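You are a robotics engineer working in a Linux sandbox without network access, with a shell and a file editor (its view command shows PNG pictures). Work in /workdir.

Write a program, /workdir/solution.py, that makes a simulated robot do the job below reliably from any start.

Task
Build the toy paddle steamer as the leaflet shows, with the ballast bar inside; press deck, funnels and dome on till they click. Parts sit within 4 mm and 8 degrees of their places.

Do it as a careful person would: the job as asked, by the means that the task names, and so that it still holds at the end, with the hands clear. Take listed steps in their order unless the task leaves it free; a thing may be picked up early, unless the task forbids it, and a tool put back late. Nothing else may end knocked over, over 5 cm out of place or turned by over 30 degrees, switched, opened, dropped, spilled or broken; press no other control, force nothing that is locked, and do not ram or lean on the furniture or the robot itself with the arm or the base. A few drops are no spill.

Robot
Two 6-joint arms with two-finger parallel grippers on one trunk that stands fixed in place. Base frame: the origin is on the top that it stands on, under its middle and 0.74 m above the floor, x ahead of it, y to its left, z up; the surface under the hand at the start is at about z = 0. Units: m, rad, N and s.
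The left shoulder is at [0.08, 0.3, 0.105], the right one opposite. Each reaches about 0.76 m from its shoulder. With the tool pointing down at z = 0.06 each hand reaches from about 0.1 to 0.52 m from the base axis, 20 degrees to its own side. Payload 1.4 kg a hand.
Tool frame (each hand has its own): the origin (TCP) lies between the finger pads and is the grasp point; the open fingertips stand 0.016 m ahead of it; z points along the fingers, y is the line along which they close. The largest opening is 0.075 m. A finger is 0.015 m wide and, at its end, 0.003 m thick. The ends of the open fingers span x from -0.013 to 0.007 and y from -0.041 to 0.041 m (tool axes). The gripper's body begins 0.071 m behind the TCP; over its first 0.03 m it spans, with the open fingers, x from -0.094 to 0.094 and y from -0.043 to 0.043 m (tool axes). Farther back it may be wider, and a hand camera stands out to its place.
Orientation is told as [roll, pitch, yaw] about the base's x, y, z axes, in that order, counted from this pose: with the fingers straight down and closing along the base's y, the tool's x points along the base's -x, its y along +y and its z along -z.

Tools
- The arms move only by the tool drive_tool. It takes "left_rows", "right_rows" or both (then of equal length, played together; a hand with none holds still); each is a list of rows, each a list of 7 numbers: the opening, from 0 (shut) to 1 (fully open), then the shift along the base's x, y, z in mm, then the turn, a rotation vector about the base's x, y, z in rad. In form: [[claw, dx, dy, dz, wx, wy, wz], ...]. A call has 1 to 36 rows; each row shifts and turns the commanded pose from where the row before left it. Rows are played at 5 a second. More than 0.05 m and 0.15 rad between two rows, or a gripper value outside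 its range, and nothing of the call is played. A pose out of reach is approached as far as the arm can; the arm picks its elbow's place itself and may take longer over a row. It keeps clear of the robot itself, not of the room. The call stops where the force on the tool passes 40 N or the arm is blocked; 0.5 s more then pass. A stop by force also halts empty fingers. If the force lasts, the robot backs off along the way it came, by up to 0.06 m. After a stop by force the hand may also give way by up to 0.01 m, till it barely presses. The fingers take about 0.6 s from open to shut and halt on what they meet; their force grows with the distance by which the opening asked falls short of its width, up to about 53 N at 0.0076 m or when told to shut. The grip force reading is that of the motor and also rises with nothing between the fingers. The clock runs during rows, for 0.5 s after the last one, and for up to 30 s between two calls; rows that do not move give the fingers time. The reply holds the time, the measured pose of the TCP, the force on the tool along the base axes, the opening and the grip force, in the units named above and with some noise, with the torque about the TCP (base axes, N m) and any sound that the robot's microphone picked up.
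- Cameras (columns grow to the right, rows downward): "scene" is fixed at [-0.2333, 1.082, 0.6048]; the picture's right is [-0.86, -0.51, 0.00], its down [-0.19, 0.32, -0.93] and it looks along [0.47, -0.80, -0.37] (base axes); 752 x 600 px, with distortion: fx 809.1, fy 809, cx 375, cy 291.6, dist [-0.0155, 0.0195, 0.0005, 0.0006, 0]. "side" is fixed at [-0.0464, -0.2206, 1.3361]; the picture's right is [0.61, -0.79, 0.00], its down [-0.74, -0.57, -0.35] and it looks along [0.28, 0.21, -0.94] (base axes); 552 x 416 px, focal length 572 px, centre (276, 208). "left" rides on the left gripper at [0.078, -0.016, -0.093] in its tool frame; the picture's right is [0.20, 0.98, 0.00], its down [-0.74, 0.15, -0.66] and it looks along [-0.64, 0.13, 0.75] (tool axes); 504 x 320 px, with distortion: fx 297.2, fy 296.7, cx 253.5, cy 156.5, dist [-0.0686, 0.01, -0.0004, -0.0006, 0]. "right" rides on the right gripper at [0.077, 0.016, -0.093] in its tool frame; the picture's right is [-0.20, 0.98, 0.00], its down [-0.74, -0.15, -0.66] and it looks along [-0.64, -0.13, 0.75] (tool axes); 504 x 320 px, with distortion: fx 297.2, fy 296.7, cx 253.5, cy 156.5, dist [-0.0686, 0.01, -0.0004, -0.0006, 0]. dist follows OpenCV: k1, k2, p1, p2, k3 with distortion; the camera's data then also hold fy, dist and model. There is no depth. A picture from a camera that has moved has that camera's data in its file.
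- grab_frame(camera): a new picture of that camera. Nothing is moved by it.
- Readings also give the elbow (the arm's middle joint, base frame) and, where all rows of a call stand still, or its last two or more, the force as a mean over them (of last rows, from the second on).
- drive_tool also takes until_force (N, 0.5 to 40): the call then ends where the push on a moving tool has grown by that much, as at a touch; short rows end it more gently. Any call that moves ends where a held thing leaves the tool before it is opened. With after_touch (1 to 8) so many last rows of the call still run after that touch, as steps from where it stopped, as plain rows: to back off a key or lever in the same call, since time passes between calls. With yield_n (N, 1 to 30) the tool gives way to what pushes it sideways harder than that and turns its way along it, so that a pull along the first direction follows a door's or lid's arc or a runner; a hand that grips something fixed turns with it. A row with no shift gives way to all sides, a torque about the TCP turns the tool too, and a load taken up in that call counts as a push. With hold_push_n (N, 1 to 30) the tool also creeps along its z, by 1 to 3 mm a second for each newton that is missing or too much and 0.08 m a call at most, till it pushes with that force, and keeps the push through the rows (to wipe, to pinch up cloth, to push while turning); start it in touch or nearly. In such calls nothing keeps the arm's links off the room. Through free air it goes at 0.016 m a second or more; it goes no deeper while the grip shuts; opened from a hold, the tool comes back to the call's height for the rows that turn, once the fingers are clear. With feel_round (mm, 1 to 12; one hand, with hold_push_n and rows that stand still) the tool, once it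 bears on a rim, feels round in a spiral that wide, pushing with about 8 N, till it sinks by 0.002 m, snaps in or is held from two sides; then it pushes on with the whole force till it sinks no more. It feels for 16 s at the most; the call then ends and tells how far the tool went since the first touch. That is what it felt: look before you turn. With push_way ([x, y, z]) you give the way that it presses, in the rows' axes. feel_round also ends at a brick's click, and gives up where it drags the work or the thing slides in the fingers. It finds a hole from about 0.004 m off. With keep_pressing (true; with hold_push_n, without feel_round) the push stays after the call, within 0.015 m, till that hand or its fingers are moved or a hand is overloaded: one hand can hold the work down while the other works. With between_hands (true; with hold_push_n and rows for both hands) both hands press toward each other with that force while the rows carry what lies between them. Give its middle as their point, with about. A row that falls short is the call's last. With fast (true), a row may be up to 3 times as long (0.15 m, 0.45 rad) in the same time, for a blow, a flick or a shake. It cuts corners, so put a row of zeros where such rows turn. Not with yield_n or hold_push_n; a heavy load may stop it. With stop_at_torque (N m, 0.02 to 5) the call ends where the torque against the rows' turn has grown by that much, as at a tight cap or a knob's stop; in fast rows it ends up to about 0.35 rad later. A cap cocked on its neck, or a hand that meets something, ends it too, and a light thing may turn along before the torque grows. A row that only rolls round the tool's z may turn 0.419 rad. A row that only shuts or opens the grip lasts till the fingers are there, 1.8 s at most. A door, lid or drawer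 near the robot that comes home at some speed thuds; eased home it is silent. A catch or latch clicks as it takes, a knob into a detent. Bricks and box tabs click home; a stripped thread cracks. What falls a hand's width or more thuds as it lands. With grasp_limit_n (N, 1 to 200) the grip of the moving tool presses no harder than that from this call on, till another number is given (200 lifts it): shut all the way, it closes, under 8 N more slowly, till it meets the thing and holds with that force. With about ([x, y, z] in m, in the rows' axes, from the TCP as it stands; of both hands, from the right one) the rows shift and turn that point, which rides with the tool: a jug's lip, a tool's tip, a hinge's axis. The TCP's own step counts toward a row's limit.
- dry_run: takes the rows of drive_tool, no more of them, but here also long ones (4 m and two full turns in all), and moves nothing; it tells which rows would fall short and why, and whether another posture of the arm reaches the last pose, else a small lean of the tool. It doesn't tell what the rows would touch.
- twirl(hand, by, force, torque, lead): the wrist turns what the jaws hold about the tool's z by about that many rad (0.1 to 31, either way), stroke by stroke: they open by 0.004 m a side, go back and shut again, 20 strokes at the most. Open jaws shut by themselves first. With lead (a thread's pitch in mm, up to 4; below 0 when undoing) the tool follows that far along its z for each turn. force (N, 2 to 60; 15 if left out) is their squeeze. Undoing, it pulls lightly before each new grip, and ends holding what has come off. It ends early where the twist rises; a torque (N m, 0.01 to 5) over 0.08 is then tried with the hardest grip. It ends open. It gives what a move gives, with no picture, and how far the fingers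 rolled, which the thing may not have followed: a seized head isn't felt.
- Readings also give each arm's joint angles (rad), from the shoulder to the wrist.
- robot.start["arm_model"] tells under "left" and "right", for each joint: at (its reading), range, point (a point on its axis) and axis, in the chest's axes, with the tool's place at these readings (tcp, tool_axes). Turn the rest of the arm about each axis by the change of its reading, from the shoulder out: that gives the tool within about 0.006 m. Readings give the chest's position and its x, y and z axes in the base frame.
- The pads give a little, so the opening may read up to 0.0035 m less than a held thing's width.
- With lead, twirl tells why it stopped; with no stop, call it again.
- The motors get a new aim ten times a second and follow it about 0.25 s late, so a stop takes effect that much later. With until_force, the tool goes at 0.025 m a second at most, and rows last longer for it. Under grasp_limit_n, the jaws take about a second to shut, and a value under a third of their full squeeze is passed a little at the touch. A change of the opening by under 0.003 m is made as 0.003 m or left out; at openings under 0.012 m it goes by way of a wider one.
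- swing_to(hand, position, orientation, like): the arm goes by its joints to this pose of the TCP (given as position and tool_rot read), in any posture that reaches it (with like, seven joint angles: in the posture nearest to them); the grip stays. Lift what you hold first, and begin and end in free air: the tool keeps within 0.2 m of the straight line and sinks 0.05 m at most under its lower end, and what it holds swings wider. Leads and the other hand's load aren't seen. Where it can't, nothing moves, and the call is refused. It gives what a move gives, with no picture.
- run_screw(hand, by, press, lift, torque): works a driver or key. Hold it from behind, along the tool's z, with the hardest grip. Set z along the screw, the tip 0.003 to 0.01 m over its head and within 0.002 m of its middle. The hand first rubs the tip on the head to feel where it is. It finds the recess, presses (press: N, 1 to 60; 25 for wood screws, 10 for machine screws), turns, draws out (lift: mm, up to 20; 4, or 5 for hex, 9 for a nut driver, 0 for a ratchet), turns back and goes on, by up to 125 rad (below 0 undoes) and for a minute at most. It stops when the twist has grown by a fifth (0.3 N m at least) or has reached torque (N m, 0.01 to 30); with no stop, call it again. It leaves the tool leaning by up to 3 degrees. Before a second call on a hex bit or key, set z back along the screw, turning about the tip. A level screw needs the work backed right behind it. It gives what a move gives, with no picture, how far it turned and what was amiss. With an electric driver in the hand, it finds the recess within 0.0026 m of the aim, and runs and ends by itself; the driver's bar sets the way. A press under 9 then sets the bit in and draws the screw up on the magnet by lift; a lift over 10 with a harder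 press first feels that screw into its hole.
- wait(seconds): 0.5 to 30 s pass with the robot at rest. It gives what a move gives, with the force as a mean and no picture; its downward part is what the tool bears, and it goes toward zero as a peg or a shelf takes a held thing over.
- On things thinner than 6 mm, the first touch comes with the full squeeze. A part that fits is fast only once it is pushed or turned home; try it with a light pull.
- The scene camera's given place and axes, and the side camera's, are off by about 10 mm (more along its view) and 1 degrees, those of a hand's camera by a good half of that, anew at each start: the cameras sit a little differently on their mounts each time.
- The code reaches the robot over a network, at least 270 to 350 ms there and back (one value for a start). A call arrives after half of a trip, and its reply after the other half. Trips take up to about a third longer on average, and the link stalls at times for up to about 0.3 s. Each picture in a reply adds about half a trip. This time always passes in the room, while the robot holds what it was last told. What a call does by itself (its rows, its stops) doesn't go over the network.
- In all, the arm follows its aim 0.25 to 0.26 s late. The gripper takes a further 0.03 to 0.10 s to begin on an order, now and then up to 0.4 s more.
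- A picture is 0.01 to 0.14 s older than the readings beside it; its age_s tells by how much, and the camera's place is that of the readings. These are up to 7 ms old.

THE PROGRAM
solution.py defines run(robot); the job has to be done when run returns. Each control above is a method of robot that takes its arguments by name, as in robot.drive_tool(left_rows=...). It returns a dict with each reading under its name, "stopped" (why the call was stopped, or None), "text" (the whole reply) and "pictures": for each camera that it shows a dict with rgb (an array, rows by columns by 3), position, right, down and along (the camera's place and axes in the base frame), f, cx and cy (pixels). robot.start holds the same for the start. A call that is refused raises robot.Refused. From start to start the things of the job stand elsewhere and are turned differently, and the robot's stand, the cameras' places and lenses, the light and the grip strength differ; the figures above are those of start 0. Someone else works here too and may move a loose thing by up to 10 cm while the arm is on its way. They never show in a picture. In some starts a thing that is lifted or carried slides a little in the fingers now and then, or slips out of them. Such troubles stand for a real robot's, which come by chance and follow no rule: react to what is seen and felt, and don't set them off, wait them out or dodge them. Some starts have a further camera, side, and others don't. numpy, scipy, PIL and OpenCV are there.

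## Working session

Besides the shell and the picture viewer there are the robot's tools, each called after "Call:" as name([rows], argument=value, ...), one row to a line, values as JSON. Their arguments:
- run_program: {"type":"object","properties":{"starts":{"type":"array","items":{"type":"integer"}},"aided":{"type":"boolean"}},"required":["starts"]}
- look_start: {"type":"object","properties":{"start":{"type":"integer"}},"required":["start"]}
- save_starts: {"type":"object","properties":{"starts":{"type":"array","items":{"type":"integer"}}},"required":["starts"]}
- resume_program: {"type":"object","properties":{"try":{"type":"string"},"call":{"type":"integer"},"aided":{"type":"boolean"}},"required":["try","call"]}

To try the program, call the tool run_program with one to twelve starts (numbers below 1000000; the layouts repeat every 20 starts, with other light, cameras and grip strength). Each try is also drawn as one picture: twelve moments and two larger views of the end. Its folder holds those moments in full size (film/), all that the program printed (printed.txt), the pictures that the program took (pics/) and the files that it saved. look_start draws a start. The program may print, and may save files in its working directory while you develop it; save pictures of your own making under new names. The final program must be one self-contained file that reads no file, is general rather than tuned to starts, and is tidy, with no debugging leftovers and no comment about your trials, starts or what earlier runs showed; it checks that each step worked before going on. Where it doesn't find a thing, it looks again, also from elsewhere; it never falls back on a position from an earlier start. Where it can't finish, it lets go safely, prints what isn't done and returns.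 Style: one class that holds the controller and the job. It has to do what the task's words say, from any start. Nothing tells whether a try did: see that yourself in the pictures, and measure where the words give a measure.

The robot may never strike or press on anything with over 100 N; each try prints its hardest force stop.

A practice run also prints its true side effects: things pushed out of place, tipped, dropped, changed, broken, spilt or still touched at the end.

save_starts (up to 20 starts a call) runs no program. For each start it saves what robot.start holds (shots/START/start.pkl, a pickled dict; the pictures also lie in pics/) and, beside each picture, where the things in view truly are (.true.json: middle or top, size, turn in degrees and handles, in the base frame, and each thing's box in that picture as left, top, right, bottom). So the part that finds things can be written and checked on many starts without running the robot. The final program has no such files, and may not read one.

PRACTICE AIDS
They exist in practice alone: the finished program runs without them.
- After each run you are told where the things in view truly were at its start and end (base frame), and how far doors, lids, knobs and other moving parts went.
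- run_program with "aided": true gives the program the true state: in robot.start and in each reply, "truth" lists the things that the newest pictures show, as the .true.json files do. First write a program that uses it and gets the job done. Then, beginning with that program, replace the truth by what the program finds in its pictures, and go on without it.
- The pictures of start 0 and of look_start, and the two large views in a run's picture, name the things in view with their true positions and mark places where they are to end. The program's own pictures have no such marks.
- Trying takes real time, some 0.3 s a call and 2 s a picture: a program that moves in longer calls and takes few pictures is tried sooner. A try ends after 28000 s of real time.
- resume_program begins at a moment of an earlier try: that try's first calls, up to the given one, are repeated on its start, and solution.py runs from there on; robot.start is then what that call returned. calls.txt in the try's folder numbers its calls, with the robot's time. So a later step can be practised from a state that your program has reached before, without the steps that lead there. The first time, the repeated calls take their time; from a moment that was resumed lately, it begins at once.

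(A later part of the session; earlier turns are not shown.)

Call:
run_program(starts=[100,102,105,108,109,110,116,119], aided=true)

```text
start 100: the program ran to its end; ended at 2085 s after 984 calls; force stops 0; side effects: none; picture: runs/026_start100/film.png
truly, at the start (base frame, m): ballast bar middle [0.252, 0.201, 0.017], turned -133.0 degrees; paddle wheel middle [0.27, 0.279, 0.036], turned -90.0 degrees; toy cabin middle [0.376, 0.301, 0.023], turned -105.0 degrees; cabin roof middle [0.465, -0.12, 0.03], turned -90.0 degrees; toy wheelhouse middle [0.195, -0.141, 0.024], turned 127.0 degrees; toy lifebuoy middle [0.218, -0.215, 0.014], turned -42.0 degrees; toy barrel middle [0.424, -0.235, 0.022], turned 51.0 degrees; toy mast middle [0.275, -0.11, 0.049], turned -90.0 degrees; toy deck middle [0.465, 0.315, 0.04], turned -90.0 degrees; toy funnel middle [0.456, 0.179, 0.02], turned 143.0 degrees; toy funnel middle [0.433, 0.114, 0.02], turned 11.0 degrees; wheelhouse dome middle [0.513, -0.241, 0.018], turned 46.0 degrees; grey work board middle [0.365, 0.08, 0.02], turned -90.0 degrees; toy hull middle [0.345, 0.081, 0.037], turned -90.0 degrees; paddle steamer leaflet middle [0.615, 0.093, 0.133], turned -90.0 degrees; yellow t-shirt middle [0.324, 0.614, 0.032], its own corners (two of the hem, then the upper outer ends) [[0.235, 0.606, 0.002], [0.309, 0.619, 0.001], [0.368, 0.516, 0.001], [0.265, 0.69, 0.001]], the middle of its top edge [0.411, 0.591, 0.002], 22% lying open
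truly, at the end (base frame, m): ballast bar middle [0.346, 0.09, 0.023], turned -89.0 degrees; paddle wheel middle [0.343, 0.213, 0.043], turned -88.0 degrees; toy cabin middle [0.347, 0.084, 0.063], turned -89.0 degrees; cabin roof middle [0.347, 0.085, 0.088], turned -89.0 degrees; toy wheelhouse middle [0.348, 0.049, 0.105], turned 91.0 degrees; toy lifebuoy middle [0.346, 0.159, 0.054], turned 68.0 degrees; toy barrel middle [0.348, 0.015, 0.062], turned -7.0 degrees; toy mast middle [0.348, -0.028, 0.087], turned 174.0 degrees; toy deck middle [0.347, 0.089, 0.068], turned -89.0 degrees; toy funnel middle [0.347, 0.084, 0.108], turned 176.0 degrees; toy funnel middle [0.346, 0.123, 0.108], turned -164.0 degrees; wheelhouse dome middle [0.348, 0.049, 0.125], turned 167.0 degrees; yellow t-shirt middle [0.324, 0.614, 0.032], its own corners (two of the hem, then the upper outer ends) [[0.235, 0.606, 0.002], [0.309, 0.619, 0.001], [0.368, 0.516, 0.001], [0.265, 0.69, 0.001]], the middle of its top edge [0.411, 0.591, 0.002], 22% lying open; grey work board middle [0.365, 0.08, 0.02], turned -90.0 degrees; toy hull middle [0.347, 0.084, 0.037], turned -89.0 degrees
drops ['paddle', 'cabin', 'mast']
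Mishap: test drop paddle wheel
Mishap: test drop cabin
Mishap: the cabin has shifted in the fingers
Mishap: the rear funnel has shifted in the fingers
Mishap: test drop mast
The steamer is built.
calls 984 real 3348 cpu 171 sim 2084.5 MB 333

start 102: the program ran to its end; ended at 2588 s after 1121 calls; force stops 0; side effects: none; picture: runs/026_start102/film.png
truly, at the start (base frame, m): ballast bar middle [0.179, 0.142, 0.017], turned -93.0 degrees; paddle wheel middle [0.22, 0.229, 0.036], turned -90.0 degrees; toy cabin middle [0.295, 0.363, 0.023], turned 83.0 degrees; cabin roof middle [0.415, -0.17, 0.03], turned -90.0 degrees; toy wheelhouse middle [0.181, -0.259, 0.028], turned -105.0 degrees; toy lifebuoy middle [0.339, -0.333, 0.013], turned -91.0 degrees; toy barrel middle [0.45, -0.307, 0.022], turned -155.0 degrees; toy mast middle [0.225, -0.16, 0.049], turned -90.0 degrees; toy deck middle [0.395, 0.239, 0.04], turned 96.0 degrees; toy funnel middle [0.409, -0.031, 0.02], turned 7.0 degrees; toy funnel middle [0.282, -0.144, 0.02], turned -175.0 degrees; wheelhouse dome middle [0.256, -0.277, 0.018], turned 149.0 degrees; grey work board middle [0.315, 0.03, 0.02], turned -90.0 degrees; paddle steamer leaflet middle [0.565, 0.03, 0.133], turned -90.0 degrees; yellow t-shirt middle [0.274, 0.564, 0.032], its own corners (two of the hem, then the upper outer ends) [[0.185, 0.556, 0.002], [0.259, 0.569, 0.001], [0.318, 0.466, 0.001], [0.215, 0.64, 0.001]], the middle of its top edge [0.361, 0.541, 0.002], 22% lying open; toy hull middle [0.295, 0.031, 0.037], turned -90.0 degrees
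truly, at the end (base frame, m): ballast bar middle [0.293, 0.04, 0.023], turned -91.0 degrees; paddle wheel middle [0.291, 0.165, 0.043], turned 90.0 degrees; toy cabin middle [0.293, 0.035, 0.063], turned -90.0 degrees; cabin roof middle [0.294, 0.035, 0.088], turned -90.0 degrees; toy wheelhouse middle [0.294, -0.001, 0.105], turned -180.0 degrees; toy lifebuoy middle [0.293, 0.108, 0.054], turned 89.0 degrees; toy barrel middle [0.293, -0.034, 0.062], turned -80.0 degrees; toy mast middle [0.293, -0.078, 0.087], turned 60.0 degrees; toy deck middle [0.293, 0.04, 0.068], turned -90.0 degrees; toy funnel middle [0.293, 0.074, 0.108], turned -160.0 degrees; toy funnel middle [0.293, 0.034, 0.108], turned 151.0 degrees; wheelhouse dome middle [0.294, -0.001, 0.125], turned 134.0 degrees; yellow t-shirt middle [0.274, 0.564, 0.032], its own corners (two of the hem, then the upper outer ends) [[0.185, 0.556, 0.002], [0.259, 0.569, 0.001], [0.318, 0.466, 0.001], [0.215, 0.64, 0.001]], the middle of its top edge [0.361, 0.541, 0.002], 22% lying open
drops ['cabin', 'front', 'wheelhouse']
Mishap: test drop cabin
Mishap: the cabin is nowhere to be seen
Mishap: the cabin is nowhere to be seen
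Mishap: test drop front funnel
Mishap: test drop wheelhouse
The steamer is built.
calls 1121 real 3869 cpu 257 sim 2587.4 MB 346

start 105: the program ran to its end; ended at 2609 s after 1135 calls; force stops 0; side effects: none; picture: runs/026_start105/film.png
truly, at the start (base frame, m): ballast bar middle [0.282, 0.226, 0.017], turned -25.0 degrees; paddle wheel middle [0.27, 0.129, 0.036], turned -90.0 degrees; toy cabin middle [0.225, -0.006, 0.023], turned -73.0 degrees; cabin roof middle [0.465, -0.27, 0.03], turned -90.0 degrees; toy wheelhouse middle [0.414, -0.409, 0.028], turned -169.0 degrees; toy lifebuoy middle [0.256, -0.405, 0.014], turned 149.0 degrees; toy barrel middle [0.293, -0.347, 0.022], turned 74.0 degrees; toy mast middle [0.275, -0.26, 0.049], turned -90.0 degrees; toy deck middle [0.427, 0.205, 0.04], turned -14.0 degrees; toy funnel middle [0.447, -0.185, 0.02], turned -99.0 degrees; toy funnel middle [0.392, -0.271, 0.02], turned -178.0 degrees; wheelhouse dome middle [0.349, -0.403, 0.018], turned -122.0 degrees; yellow t-shirt middle [0.324, 0.464, 0.032], its own corners (two of the hem, then the upper outer ends) [[0.235, 0.456, 0.002], [0.309, 0.469, 0.001], [0.368, 0.366, 0.001], [0.265, 0.54, 0.001]], the middle of its top edge [0.411, 0.441, 0.002], 22% lying open; toy hull middle [0.345, -0.069, 0.037], turned -90.0 degrees; grey work board middle [0.365, -0.07, 0.02], turned -90.0 degrees; paddle steamer leaflet middle [0.615, -0.07, 0.133], turned -90.0 degrees
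truly, at the end (base frame, m): ballast bar middle [0.344, -0.062, 0.023], turned -91.0 degrees; paddle wheel middle [0.344, 0.061, 0.043], turned -90.0 degrees; toy cabin middle [0.345, -0.067, 0.063], turned -90.0 degrees; cabin roof middle [0.345, -0.067, 0.088], turned -90.0 degrees; toy wheelhouse middle [0.345, -0.103, 0.105], turned -90.0 degrees; toy lifebuoy middle [0.345, 0.006, 0.054], turned 11.0 degrees; toy barrel middle [0.345, -0.137, 0.062], turned 165.0 degrees; toy mast middle [0.345, -0.181, 0.087], turned 141.0 degrees; toy deck middle [0.345, -0.063, 0.068], turned -90.0 degrees; toy funnel middle [0.345, -0.029, 0.108], turned 75.0 degrees; toy funnel middle [0.345, -0.069, 0.108], turned -179.0 degrees; wheelhouse dome middle [0.345, -0.103, 0.125], turned 164.0 degrees; yellow t-shirt middle [0.324, 0.465, 0.031], its own corners (two of the hem, then the upper outer ends) [[0.235, 0.456, 0.002], [0.308, 0.469, 0.001], [0.368, 0.366, 0.001], [0.265, 0.54, 0.001]], the middle of its top edge [0.411, 0.441, 0.002], 22% lying open; toy hull middle [0.345, -0.068, 0.037], turned -90.0 degrees
drops ['ballast', 'lifebuoy', 'rear', 'mast']
Mishap: test drop ballast bar
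Mishap: test drop lifebuoy
Mishap: the roof has shifted in the fingers
Mishap: test drop rear funnel
Mishap: the rear funnel is nowhere to be seen
Mishap: test drop mast
The steamer is built.
calls 1135 real 4426 cpu 208 sim 2609.1 MB 334

start 108: the program ran to its end; ended at 2579 s after 1038 calls; force stops 0; side effects: none; picture: runs/026_start108/film.png
truly, at the start (base frame, m): ballast bar middle [0.216, 0.323, 0.017], turned -69.0 degrees; paddle wheel middle [0.22, 0.179, 0.036], turned -90.0 degrees; toy cabin middle [0.324, 0.224, 0.023], turned 107.0 degrees; cabin roof middle [0.415, -0.22, 0.03], turned -90.0 degrees; toy wheelhouse middle [0.349, -0.361, 0.028], turned 158.0 degrees; toy lifebuoy middle [0.212, -0.375, 0.014], turned 59.0 degrees; toy barrel middle [0.258, -0.262, 0.022], turned -54.0 degrees; toy mast middle [0.225, -0.21, 0.049], turned -90.0 degrees; toy deck middle [0.434, 0.312, 0.04], turned -98.0 degrees; toy funnel middle [0.425, -0.034, 0.02], turned -172.0 degrees; toy funnel middle [0.416, -0.116, 0.02], turned -23.0 degrees; wheelhouse dome middle [0.426, -0.386, 0.016], turned -156.0 degrees; yellow t-shirt middle [0.274, 0.514, 0.032], its own corners (two of the hem, then the upper outer ends) [[0.185, 0.506, 0.002], [0.259, 0.519, 0.001], [0.318, 0.416, 0.001], [0.215, 0.59, 0.001]], the middle of its top edge [0.361, 0.491, 0.002], 22% lying open; toy hull middle [0.295, -0.019, 0.037], turned -90.0 degrees; paddle steamer leaflet middle [0.57, -0.039, 0.133], turned -90.0 degrees; grey work board middle [0.315, -0.02, 0.02], turned -90.0 degrees
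truly, at the end (base frame, m): ballast bar middle [0.29, -0.011, 0.023], turned -89.0 degrees; paddle wheel middle [0.291, 0.114, 0.043], turned -89.0 degrees; toy cabin middle [0.29, -0.016, 0.063], turned -89.0 degrees; cabin roof middle [0.29, -0.015, 0.088], turned -89.0 degrees; toy wheelhouse middle [0.03, -0.107, 0.019], turned -40.0 degrees; toy lifebuoy middle [0.289, 0.058, 0.054], turned -163.0 degrees; toy barrel middle [0.292, -0.084, 0.062], turned -64.0 degrees; toy mast middle [0.225, -0.21, 0.049], turned -90.0 degrees; toy deck middle [0.291, -0.011, 0.068], turned -89.0 degrees; toy funnel middle [0.29, 0.023, 0.108], turned 85.0 degrees; toy funnel middle [0.291, -0.017, 0.108], turned -55.0 degrees; wheelhouse dome middle [0.426, -0.386, 0.016], turned -156.0 degrees; yellow t-shirt middle [0.274, 0.514, 0.032], its own corners (two of the hem, then the upper outer ends) [[0.185, 0.506, 0.002], [0.259, 0.519, 0.001], [0.318, 0.416, 0.001], [0.215, 0.59, 0.001]], the middle of its top edge [0.361, 0.491, 0.002], 22% lying open
drops ['paddle', 'lifebuoy', 'wheelhouse']
Mishap: test drop paddle wheel
Mishap: test drop lifebuoy
Mishap: test drop wheelhouse
Mishap: the wheelhouse is nowhere to be seen
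Mishap: the wheelhouse is nowhere to be seen
Mishap: the wheelhouse is nowhere to be seen
Mishap: the wheelhouse is nowhere to be seen
Mishap: the wheelhouse is nowhere to be seen
Mishap: the wheelhouse is nowhere to be seen
Not on, or not heard to click: wheelhouse, dome, mast
calls 1038 real 3514 cpu 246 sim 2579.1 MB 342

start 109: the program ran to its end; ended at 972 s after 357 calls; force stops 0; side effects: none; picture: runs/026_start109/film.png
truly, at the start (base frame, m): ballast bar middle [0.232, 0.13, 0.017], turned 19.0 degrees; paddle wheel middle [0.27, 0.229, 0.036], turned -90.0 degrees; toy cabin middle [0.311, 0.341, 0.023], turned 51.0 degrees; cabin roof middle [0.465, -0.17, 0.03], turned -90.0 degrees; toy wheelhouse middle [0.533, -0.33, 0.024], turned 38.0 degrees; toy lifebuoy middle [0.207, -0.339, 0.01], turned 18.0 degrees; toy barrel middle [0.232, -0.226, 0.022], turned -141.0 degrees; toy mast middle [0.275, -0.16, 0.049], turned -90.0 degrees; toy deck middle [0.438, 0.258, 0.04], turned 81.0 degrees; toy funnel middle [0.555, -0.227, 0.011], turned 103.0 degrees; toy funnel middle [0.454, -0.018, 0.02], turned -133.0 degrees; wheelhouse dome middle [0.285, -0.281, 0.018], turned -32.0 degrees; grey work board middle [0.365, 0.03, 0.02], turned -90.0 degrees; yellow t-shirt middle [0.324, 0.564, 0.032], its own corners (two of the hem, then the upper outer ends) [[0.235, 0.556, 0.002], [0.309, 0.569, 0.001], [0.368, 0.466, 0.001], [0.265, 0.64, 0.001]], the middle of its top edge [0.411, 0.541, 0.002], 22% lying open; toy hull middle [0.345, 0.031, 0.037], turned -90.0 degrees; paddle steamer leaflet middle [0.615, 0.03, 0.133], turned -90.0 degrees
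truly, at the end (base frame, m): ballast bar middle [0.34, 0.038, 0.023], turned 89.0 degrees; paddle wheel middle [0.339, 0.162, 0.043], turned 91.0 degrees; toy cabin middle [0.311, 0.341, 0.023], turned 51.0 degrees; cabin roof middle [0.465, -0.17, 0.03], turned -90.0 degrees; toy wheelhouse middle [0.533, -0.33, 0.024], turned 38.0 degrees; toy lifebuoy middle [0.207, -0.339, 0.01], turned 18.0 degrees; toy barrel middle [0.232, -0.226, 0.022], turned -141.0 degrees; toy mast middle [0.275, -0.16, 0.049], turned -90.0 degrees; toy deck middle [0.34, 0.019, 0.078], turned -103.0 degrees; toy funnel middle [0.555, -0.227, 0.011], turned 103.0 degrees; toy funnel middle [0.452, -0.016, 0.02], turned 147.0 degrees; wheelhouse dome middle [0.285, -0.281, 0.018], turned -32.0 degrees; toy hull middle [0.341, 0.033, 0.037], turned -90.0 degrees; grey work board middle [0.365, 0.03, 0.02], turned -90.0 degrees
drops ['deck', 'roof', 'mast']
Mishap: test drop deck
Mishap: no hand can get at the deck
Mishap: the ballast bar is nowhere to be seen
Mishap: the left arm stopped: out of reach
Mishap: the left arm stopped: out of reach
Mishap: the left arm stopped: out of reach
Mishap: the left arm stopped: out of reach
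Mishap: the left arm stopped: out of reach
Mishap: the left arm stopped: out of reach
Not on, or not heard to click: ballast bar, deck, lifebuoy, barrel, cabin, roof, rear funnel, front funnel, wheelhouse, dome, mast
calls 357 real 1170 cpu 113 sim 971.5 MB 355

start 110: the program ran to its end; ended at 3140 s after 1379 calls; force stops 0; side effects: none; picture: runs/026_start110/film.png
truly, at the start (base frame, m): ballast bar middle [0.236, 0.444, 0.017], turned -80.0 degrees; paddle wheel middle [0.27, 0.329, 0.036], turned -90.0 degrees; toy cabin middle [0.339, 0.444, 0.023], turned 89.0 degrees; cabin roof middle [0.465, -0.07, 0.03], turned -90.0 degrees; toy wheelhouse middle [0.32, -0.177, 0.028], turned -138.0 degrees; toy lifebuoy middle [0.211, -0.241, 0.01], turned -94.0 degrees; toy barrel middle [0.204, -0.172, 0.013], turned -84.0 degrees; toy mast middle [0.275, -0.06, 0.049], turned -90.0 degrees; toy deck middle [0.48, 0.434, 0.04], turned -166.0 degrees; toy funnel middle [0.323, -0.067, 0.02], turned 135.0 degrees; toy funnel middle [0.479, 0.021, 0.02], turned 148.0 degrees; wheelhouse dome middle [0.461, -0.241, 0.015], turned 70.0 degrees; grey work board middle [0.365, 0.13, 0.02], turned -90.0 degrees; toy hull middle [0.345, 0.131, 0.037], turned -90.0 degrees; paddle steamer leaflet middle [0.619, 0.109, 0.133], turned -91.0 degrees; yellow t-shirt middle [0.324, 0.664, 0.032], its own corners (two of the hem, then the upper outer ends) [[0.235, 0.656, 0.002], [0.309, 0.669, 0.001], [0.368, 0.566, 0.001], [0.265, 0.74, 0.001]], the middle of its top edge [0.411, 0.641, 0.002], 22% lying open
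truly, at the end (base frame, m): ballast bar middle [0.347, 0.146, 0.023], turned 89.0 degrees; paddle wheel middle [0.348, 0.271, 0.043], turned 90.0 degrees; toy cabin middle [0.347, 0.142, 0.063], turned -90.0 degrees; cabin roof middle [0.347, 0.141, 0.088], turned -91.0 degrees; toy wheelhouse middle [0.346, 0.105, 0.105], turned -91.0 degrees; toy lifebuoy middle [0.348, 0.216, 0.054], turned 144.0 degrees; toy barrel middle [0.346, 0.072, 0.062], turned 113.0 degrees; toy mast middle [0.346, 0.028, 0.087], turned -75.0 degrees; toy deck middle [0.347, 0.146, 0.068], turned -91.0 degrees; toy funnel middle [0.348, 0.18, 0.108], turned -134.0 degrees; toy funnel middle [0.347, 0.14, 0.108], turned -150.0 degrees; wheelhouse dome middle [0.346, 0.105, 0.125], turned 61.0 degrees; yellow t-shirt middle [0.324, 0.664, 0.032], its own corners (two of the hem, then the upper outer ends) [[0.235, 0.656, 0.002], [0.309, 0.669, 0.001], [0.368, 0.566, 0.001], [0.265, 0.74, 0.001]], the middle of its top edge [0.411, 0.641, 0.002], 22% lying open; toy hull middle [0.347, 0.141, 0.037], turned -91.0 degrees; grey work board middle [0.365, 0.13, 0.02], turned -90.0 degrees
drops ['deck', 'barrel', 'dome']
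Mishap: test drop deck
Mishap: the deck cannot be put down the way it is held
Mishap: test drop barrel
Mishap: the cabin is not where it was
Mishap: something is in the way of the right hand
Mishap: something is in the way of the right hand
Mishap: something is in the way of the right hand
Mishap: something is in the way of the right hand
Mishap: something is in the way of the right hand
Mishap: something is in the way of the right hand
Mishap: test drop dome
The steamer is built.
calls 1379 real 4891 cpu 228 sim 3140.3 MB 342

start 116: the program ran to its end; ended at 1975 s after 947 calls; force stops 0; side effects: none; picture: runs/026_start116/film.png
truly, at the start (base frame, m): ballast bar middle [0.304, 0.427, 0.017], turned 84.0 degrees; paddle wheel middle [0.27, 0.329, 0.036], turned -90.0 degrees; toy cabin middle [0.365, 0.4, 0.023], turned -90.0 degrees; cabin roof middle [0.465, -0.07, 0.03], turned -90.0 degrees; toy wheelhouse middle [0.2, -0.067, 0.024], turned -54.0 degrees; toy lifebuoy middle [0.212, -0.131, 0.013], turned -74.0 degrees; toy barrel middle [0.252, -0.187, 0.022], turned -88.0 degrees; toy mast middle [0.275, -0.06, 0.049], turned -90.0 degrees; toy deck middle [0.511, 0.413, 0.04], turned 6.0 degrees; toy funnel middle [0.385, -0.102, 0.02], turned 160.0 degrees; toy funnel middle [0.415, 0.033, 0.02], turned -49.0 degrees; wheelhouse dome middle [0.371, -0.189, 0.018], turned -35.0 degrees; grey work board middle [0.365, 0.13, 0.02], turned -90.0 degrees; toy hull middle [0.345, 0.131, 0.037], turned -90.0 degrees; paddle steamer leaflet middle [0.626, 0.127, 0.133], turned -90.0 degrees; yellow t-shirt middle [0.324, 0.664, 0.032], its own corners (two of the hem, then the upper outer ends) [[0.235, 0.656, 0.002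], [0.309, 0.669, 0.001], [0.368, 0.566, 0.001], [0.265, 0.74, 0.001]], the middle of its top edge [0.411, 0.641, 0.002], 22% lying open
truly, at the end (base frame, m): ballast bar middle [0.341, 0.138, 0.023], turned -90.0 degrees; paddle wheel middle [0.338, 0.262, 0.043], turned 91.0 degrees; toy cabin middle [0.341, 0.133, 0.063], turned -87.0 degrees; cabin roof middle [0.27, 0.146, 0.015], turned -87.0 degrees; toy wheelhouse middle [0.199, -0.067, 0.024], turned -54.0 degrees; toy lifebuoy middle [0.339, 0.207, 0.054], turned -178.0 degrees; toy barrel middle [0.342, 0.064, 0.062], turned -41.0 degrees; toy mast middle [0.275, -0.06, 0.049], turned -90.0 degrees; toy deck middle [0.341, 0.138, 0.068], turned -89.0 degrees; toy funnel middle [0.385, -0.099, 0.02], turned 94.0 degrees; toy funnel middle [0.413, 0.031, 0.02], turned -136.0 degrees; wheelhouse dome middle [0.371, -0.189, 0.018], turned -35.0 degrees; yellow t-shirt middle [0.324, 0.664, 0.032], its own corners (two of the hem, then the upper outer ends) [[0.235, 0.656, 0.002], [0.309, 0.669, 0.001], [0.368, 0.566, 0.001], [0.265, 0.74, 0.001]], the middle of its top edge [0.411, 0.641, 0.002], 22% lying open; toy hull middle [0.341, 0.133, 0.037], turned -89.0 degrees; grey work board middle [0.365, 0.13, 0.02], turned -90.0 degrees
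drops ['roof', 'rear', 'dome']
Mishap: the deck has shifted in the fingers
Mishap: test drop roof
Mishap: the roof does not go into its place
Mishap: the left arm stopped: stopped in row 13 (left hand): the held thing left the tool; the commanded pose is now the measured one
Mishap: no hand can get at the roof
Mishap: no hand can get at the roof
Mishap: no hand can get at the roof
Mishap: no hand can get at the roof
Not on, or not heard to click: roof, rear funnel, front funnel, wheelhouse, dome, mast
calls 947 real 3467 cpu 157 sim 1974.6 MB 331

start 119: the program ran to its end; ended at 2147 s after 965 calls; force stops 0; side effects: none; picture: runs/026_start119/film.png
truly, at the start (base frame, m): ballast bar middle [0.2, 0.084, 0.017], turned -160.0 degrees; paddle wheel middle [0.22, 0.179, 0.036], turned -90.0 degrees; toy cabin middle [0.292, 0.32, 0.023], turned 69.0 degrees; cabin roof middle [0.415, -0.22, 0.03], turned -90.0 degrees; toy wheelhouse middle [0.479, -0.391, 0.023], turned 56.0 degrees; toy lifebuoy middle [0.176, -0.386, 0.012], turned -121.0 degrees; toy barrel middle [0.217, -0.299, 0.022], turned -123.0 degrees; toy mast middle [0.225, -0.21, 0.049], turned -90.0 degrees; toy deck middle [0.388, 0.275, 0.04], turned 92.0 degrees; toy funnel middle [0.368, 0.074, 0.02], turned 164.0 degrees; toy funnel middle [0.371, -0.118, 0.02], turned 99.0 degrees; wheelhouse dome middle [0.411, -0.372, 0.018], turned -98.0 degrees; yellow t-shirt middle [0.274, 0.514, 0.032], its own corners (two of the hem, then the upper outer ends) [[0.185, 0.506, 0.002], [0.259, 0.519, 0.001], [0.318, 0.416, 0.001], [0.215, 0.59, 0.001]], the middle of its top edge [0.361, 0.491, 0.002], 22% lying open; toy hull middle [0.295, -0.019, 0.037], turned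 -90.0 degrees; grey work board middle [0.315, -0.02, 0.02], turned -90.0 degrees; paddle steamer leaflet middle [0.565, -0.02, 0.133], turned -90.0 degrees
truly, at the end (base frame, m): ballast bar middle [0.293, -0.01, 0.023], turned -90.0 degrees; paddle wheel middle [0.296, 0.114, 0.043], turned -90.0 degrees; toy cabin middle [0.294, -0.016, 0.063], turned -90.0 degrees; cabin roof middle [0.294, -0.015, 0.088], turned -90.0 degrees; toy wheelhouse middle [0.294, -0.051, 0.105], turned -180.0 degrees; toy lifebuoy middle [0.294, 0.058, 0.054], turned 14.0 degrees; toy barrel middle [0.293, -0.085, 0.062], turned -28.0 degrees; toy mast middle [0.293, -0.129, 0.087], turned 150.0 degrees; toy deck middle [0.293, -0.011, 0.068], turned -90.0 degrees; toy funnel middle [0.293, -0.017, 0.108], turned -163.0 degrees; toy funnel middle [0.294, 0.023, 0.108], turned -44.0 degrees; wheelhouse dome middle [0.294, -0.051, 0.125], turned -115.0 degrees; yellow t-shirt middle [0.274, 0.514, 0.032], its own corners (two of the hem, then the upper outer ends) [[0.185, 0.506, 0.002], [0.259, 0.519, 0.001], [0.318, 0.416, 0.001], [0.215, 0.59, 0.001]], the middle of its top edge [0.361, 0.491, 0.002], 22% lying open
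drops ['ballast', 'barrel', 'front', 'dome']
Mishap: test drop ballast bar
Mishap: test drop barrel
Mishap: test drop front funnel
Mishap: test drop dome
The steamer is built.
calls 965 real 3228 cpu 160 sim 2147.1 MB 339
```

```bash
cd /workdir/dev; export OMP_NUM_THREADS=1; awk '/test drop deck/{p=1} p' ../runs/026_start109/log.txt | grep -E "^>|examine|plan |EXC|inspect|!!|dry|fall_in|check_boat|survey" | sed 's/  */ /g' | cut -c1-210 | head -40
```

```text
 EXC carry left hull RuntimeError('test drop deck')
> recover #158 t=380
 examine deck #165x4 True [357.8 37.1 27.1] y-104 t180 truth [357. 37. 78.] y-104 t0 est-true [ 0.8 0.1 -50.9] [3s]
 > check_boat #165 t=397
> mount deck #176 t=434
 examine deck #181x5 True [358.1 37.3 26.7] y-104 t180 truth [357. 37. 78.] y-104 t0 est-true [ 1.1 0.3 -51.3] [3s]
 EXC plan deck RuntimeError('no hand can get at the deck')
> recover #181 t=447
 examine deck #187x4 True [356.9 36.2 27.3] y-104 t180 truth [357. 37. 78.] y-104 t0 est-true [ -0.1 -0.8 -50.7] [2s]
 > check_boat #187 t=466
 inspect ballast bar left #208x10 None off [0. 0. 0.] 0 [340.2 37.6 22.9] y-89 t0 truth [340. 38. 23.] y89 t0 est-true [ 0.2 -0.4 -0.1]
 > survey #208 t=533
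> mount ballast bar #230 t=589
 examine ballast bar #234x4 False unknown
 > survey #234 t=616
 examine ballast bar #262x6 False unknown [4s]
 examine ballast bar #267x5 False unknown
 examine ballast bar #272x5 False unknown
 examine ballast bar #277x5 False unknown
 examine ballast bar #291x5 False unknown
 examine ballast bar #295x4 False unknown
 EXC locate ballast bar RuntimeError('the ballast bar is nowhere to be seen')
> recover #295 t=800
 > survey #297 t=807
 examine ballast bar #323x4 False unknown
 examine ballast bar #328x5 False unknown
 examine ballast bar #332x4 False unknown
 EXC drive left RuntimeError('the left arm stopped: out of reach')
> recover #336 t=916
 > fall_in_step left #337 t=923
 > fall_in_step right #339 t=925
 EXC drive left RuntimeError('the left arm stopped: out of reach')
> recover #341 t=933
 > fall_in_step left #342 t=939
 > fall_in_step right #344 t=942
 EXC drive left RuntimeError('the left arm stopped: out of reach')
> recover #346 t=949
 > fall_in_step left #347 t=955
 > fall_in_step right #349 t=958
 EXC drive left RuntimeError('the left arm stopped: out of reach')
```

```bash
cd /workdir/dev; grep -n -B7 "EXC.*in the way" ../runs/026_start110/log.txt | grep -E "plan|EXC|glide|enter|pick_up" | sed 's/  */ /g' | cut -c1-150 | head -30
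```

```text
695- glide right #809 miss [-3.3 1.6 -2.8 -2.2 -0.9 5.1] F[ 6.2 10. 3.9] w31.3
700: EXC line_up right RuntimeError('something is in the way of the right hand')
717- glide right #855 miss [-3.4 1.8 -0.5 -4.3 -0.9 2.4] F[5.4 8.9 2.6] w31.3
722: EXC line_up right RuntimeError('something is in the way of the right hand')
767- > enter right 0.0115 #922 t=2115
771- glide right #929 miss [ -4. -0.5 -6.5 -17.4 14.2 -0. ] F[ 1.8 4.4 -0.2] w31.2
772: EXC line_up right RuntimeError('something is in the way of the right hand')
784- > enter right 0.0115 #951 t=2186
786- glide right #953 miss [ 1. 5.6 2.1 24.7 -18. 2.4] F[-5.1 -6.2 -2.6] w31.2
789: EXC line_up right RuntimeError('something is in the way of the right hand')
825- > enter right 0.0115 #1000 t=2298
829- glide right #1007 miss [-1.6 2.9 -1.2 -1.3 -1.5 3.1] F[6. 7.7 3.4] w31.5
832: EXC line_up right RuntimeError('something is in the way of the right hand')
854- > enter right 0.0115 #1047 t=2416
856- glide right #1049 miss [-1.4 -0.1 -3.1 -9. 3.5 1. ] F[4.5 8.1 2.3] w31.3
857: EXC line_up right RuntimeError('something is in the way of the right hand')
```

```bash
cd /workdir && cat dev/mk.sh && sh dev/mk.sh final && wc solution.py && tail -20 solution.py && ls runs | tail -30 && free -m
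```

```text
#!/bin/sh
cd /workdir; cat src/[a-y]_*.py > dev/core.py
if [ "$1" = final ]; then cp dev/core.py solution.py; elif [ -n "$1" ]; then cat dev/core.py $1 > solution.py; fi
  2247  13934 118417 solution.py

    def build(self):
        try:
            self.get_bearings()
            self.fence_off()
            self.work()
        except self.troubles as trouble:
            print(f"Giving up: {trouble}")
        for arm in self.arms:
            with suppress(*self.troubles):
                self.clear_off()
                if arm.load:
                    self.put_aside(arm)
                    self.clear_off()
        left = [part.name for part in self.parts if not self.aboard(part) or part.clicks != part.clicked]
        print("Not on, or not heard to click: " + ", ".join(left) if left else "The steamer is built.")


def run(robot):
    SteamerBuilder(robot).build()
023_start77
023_start78
023_start79
024_start80
024_start81
024_start82
024_start83
024_start84
024_start86
024_start87
024_start88
024_start89
024_start90
024_start94
024_start96
025_start85
025_start91
025_start92
025_start93
025_start95
025_start97
025_start98
026_start100
026_start102
026_start105
026_start108
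026_start109
026_start110
026_start116
026_start119
               total        used        free      shared  buff/cache   available
Mem:            3984         329        3695          13         167        3655
Swap:              0           0           0
```

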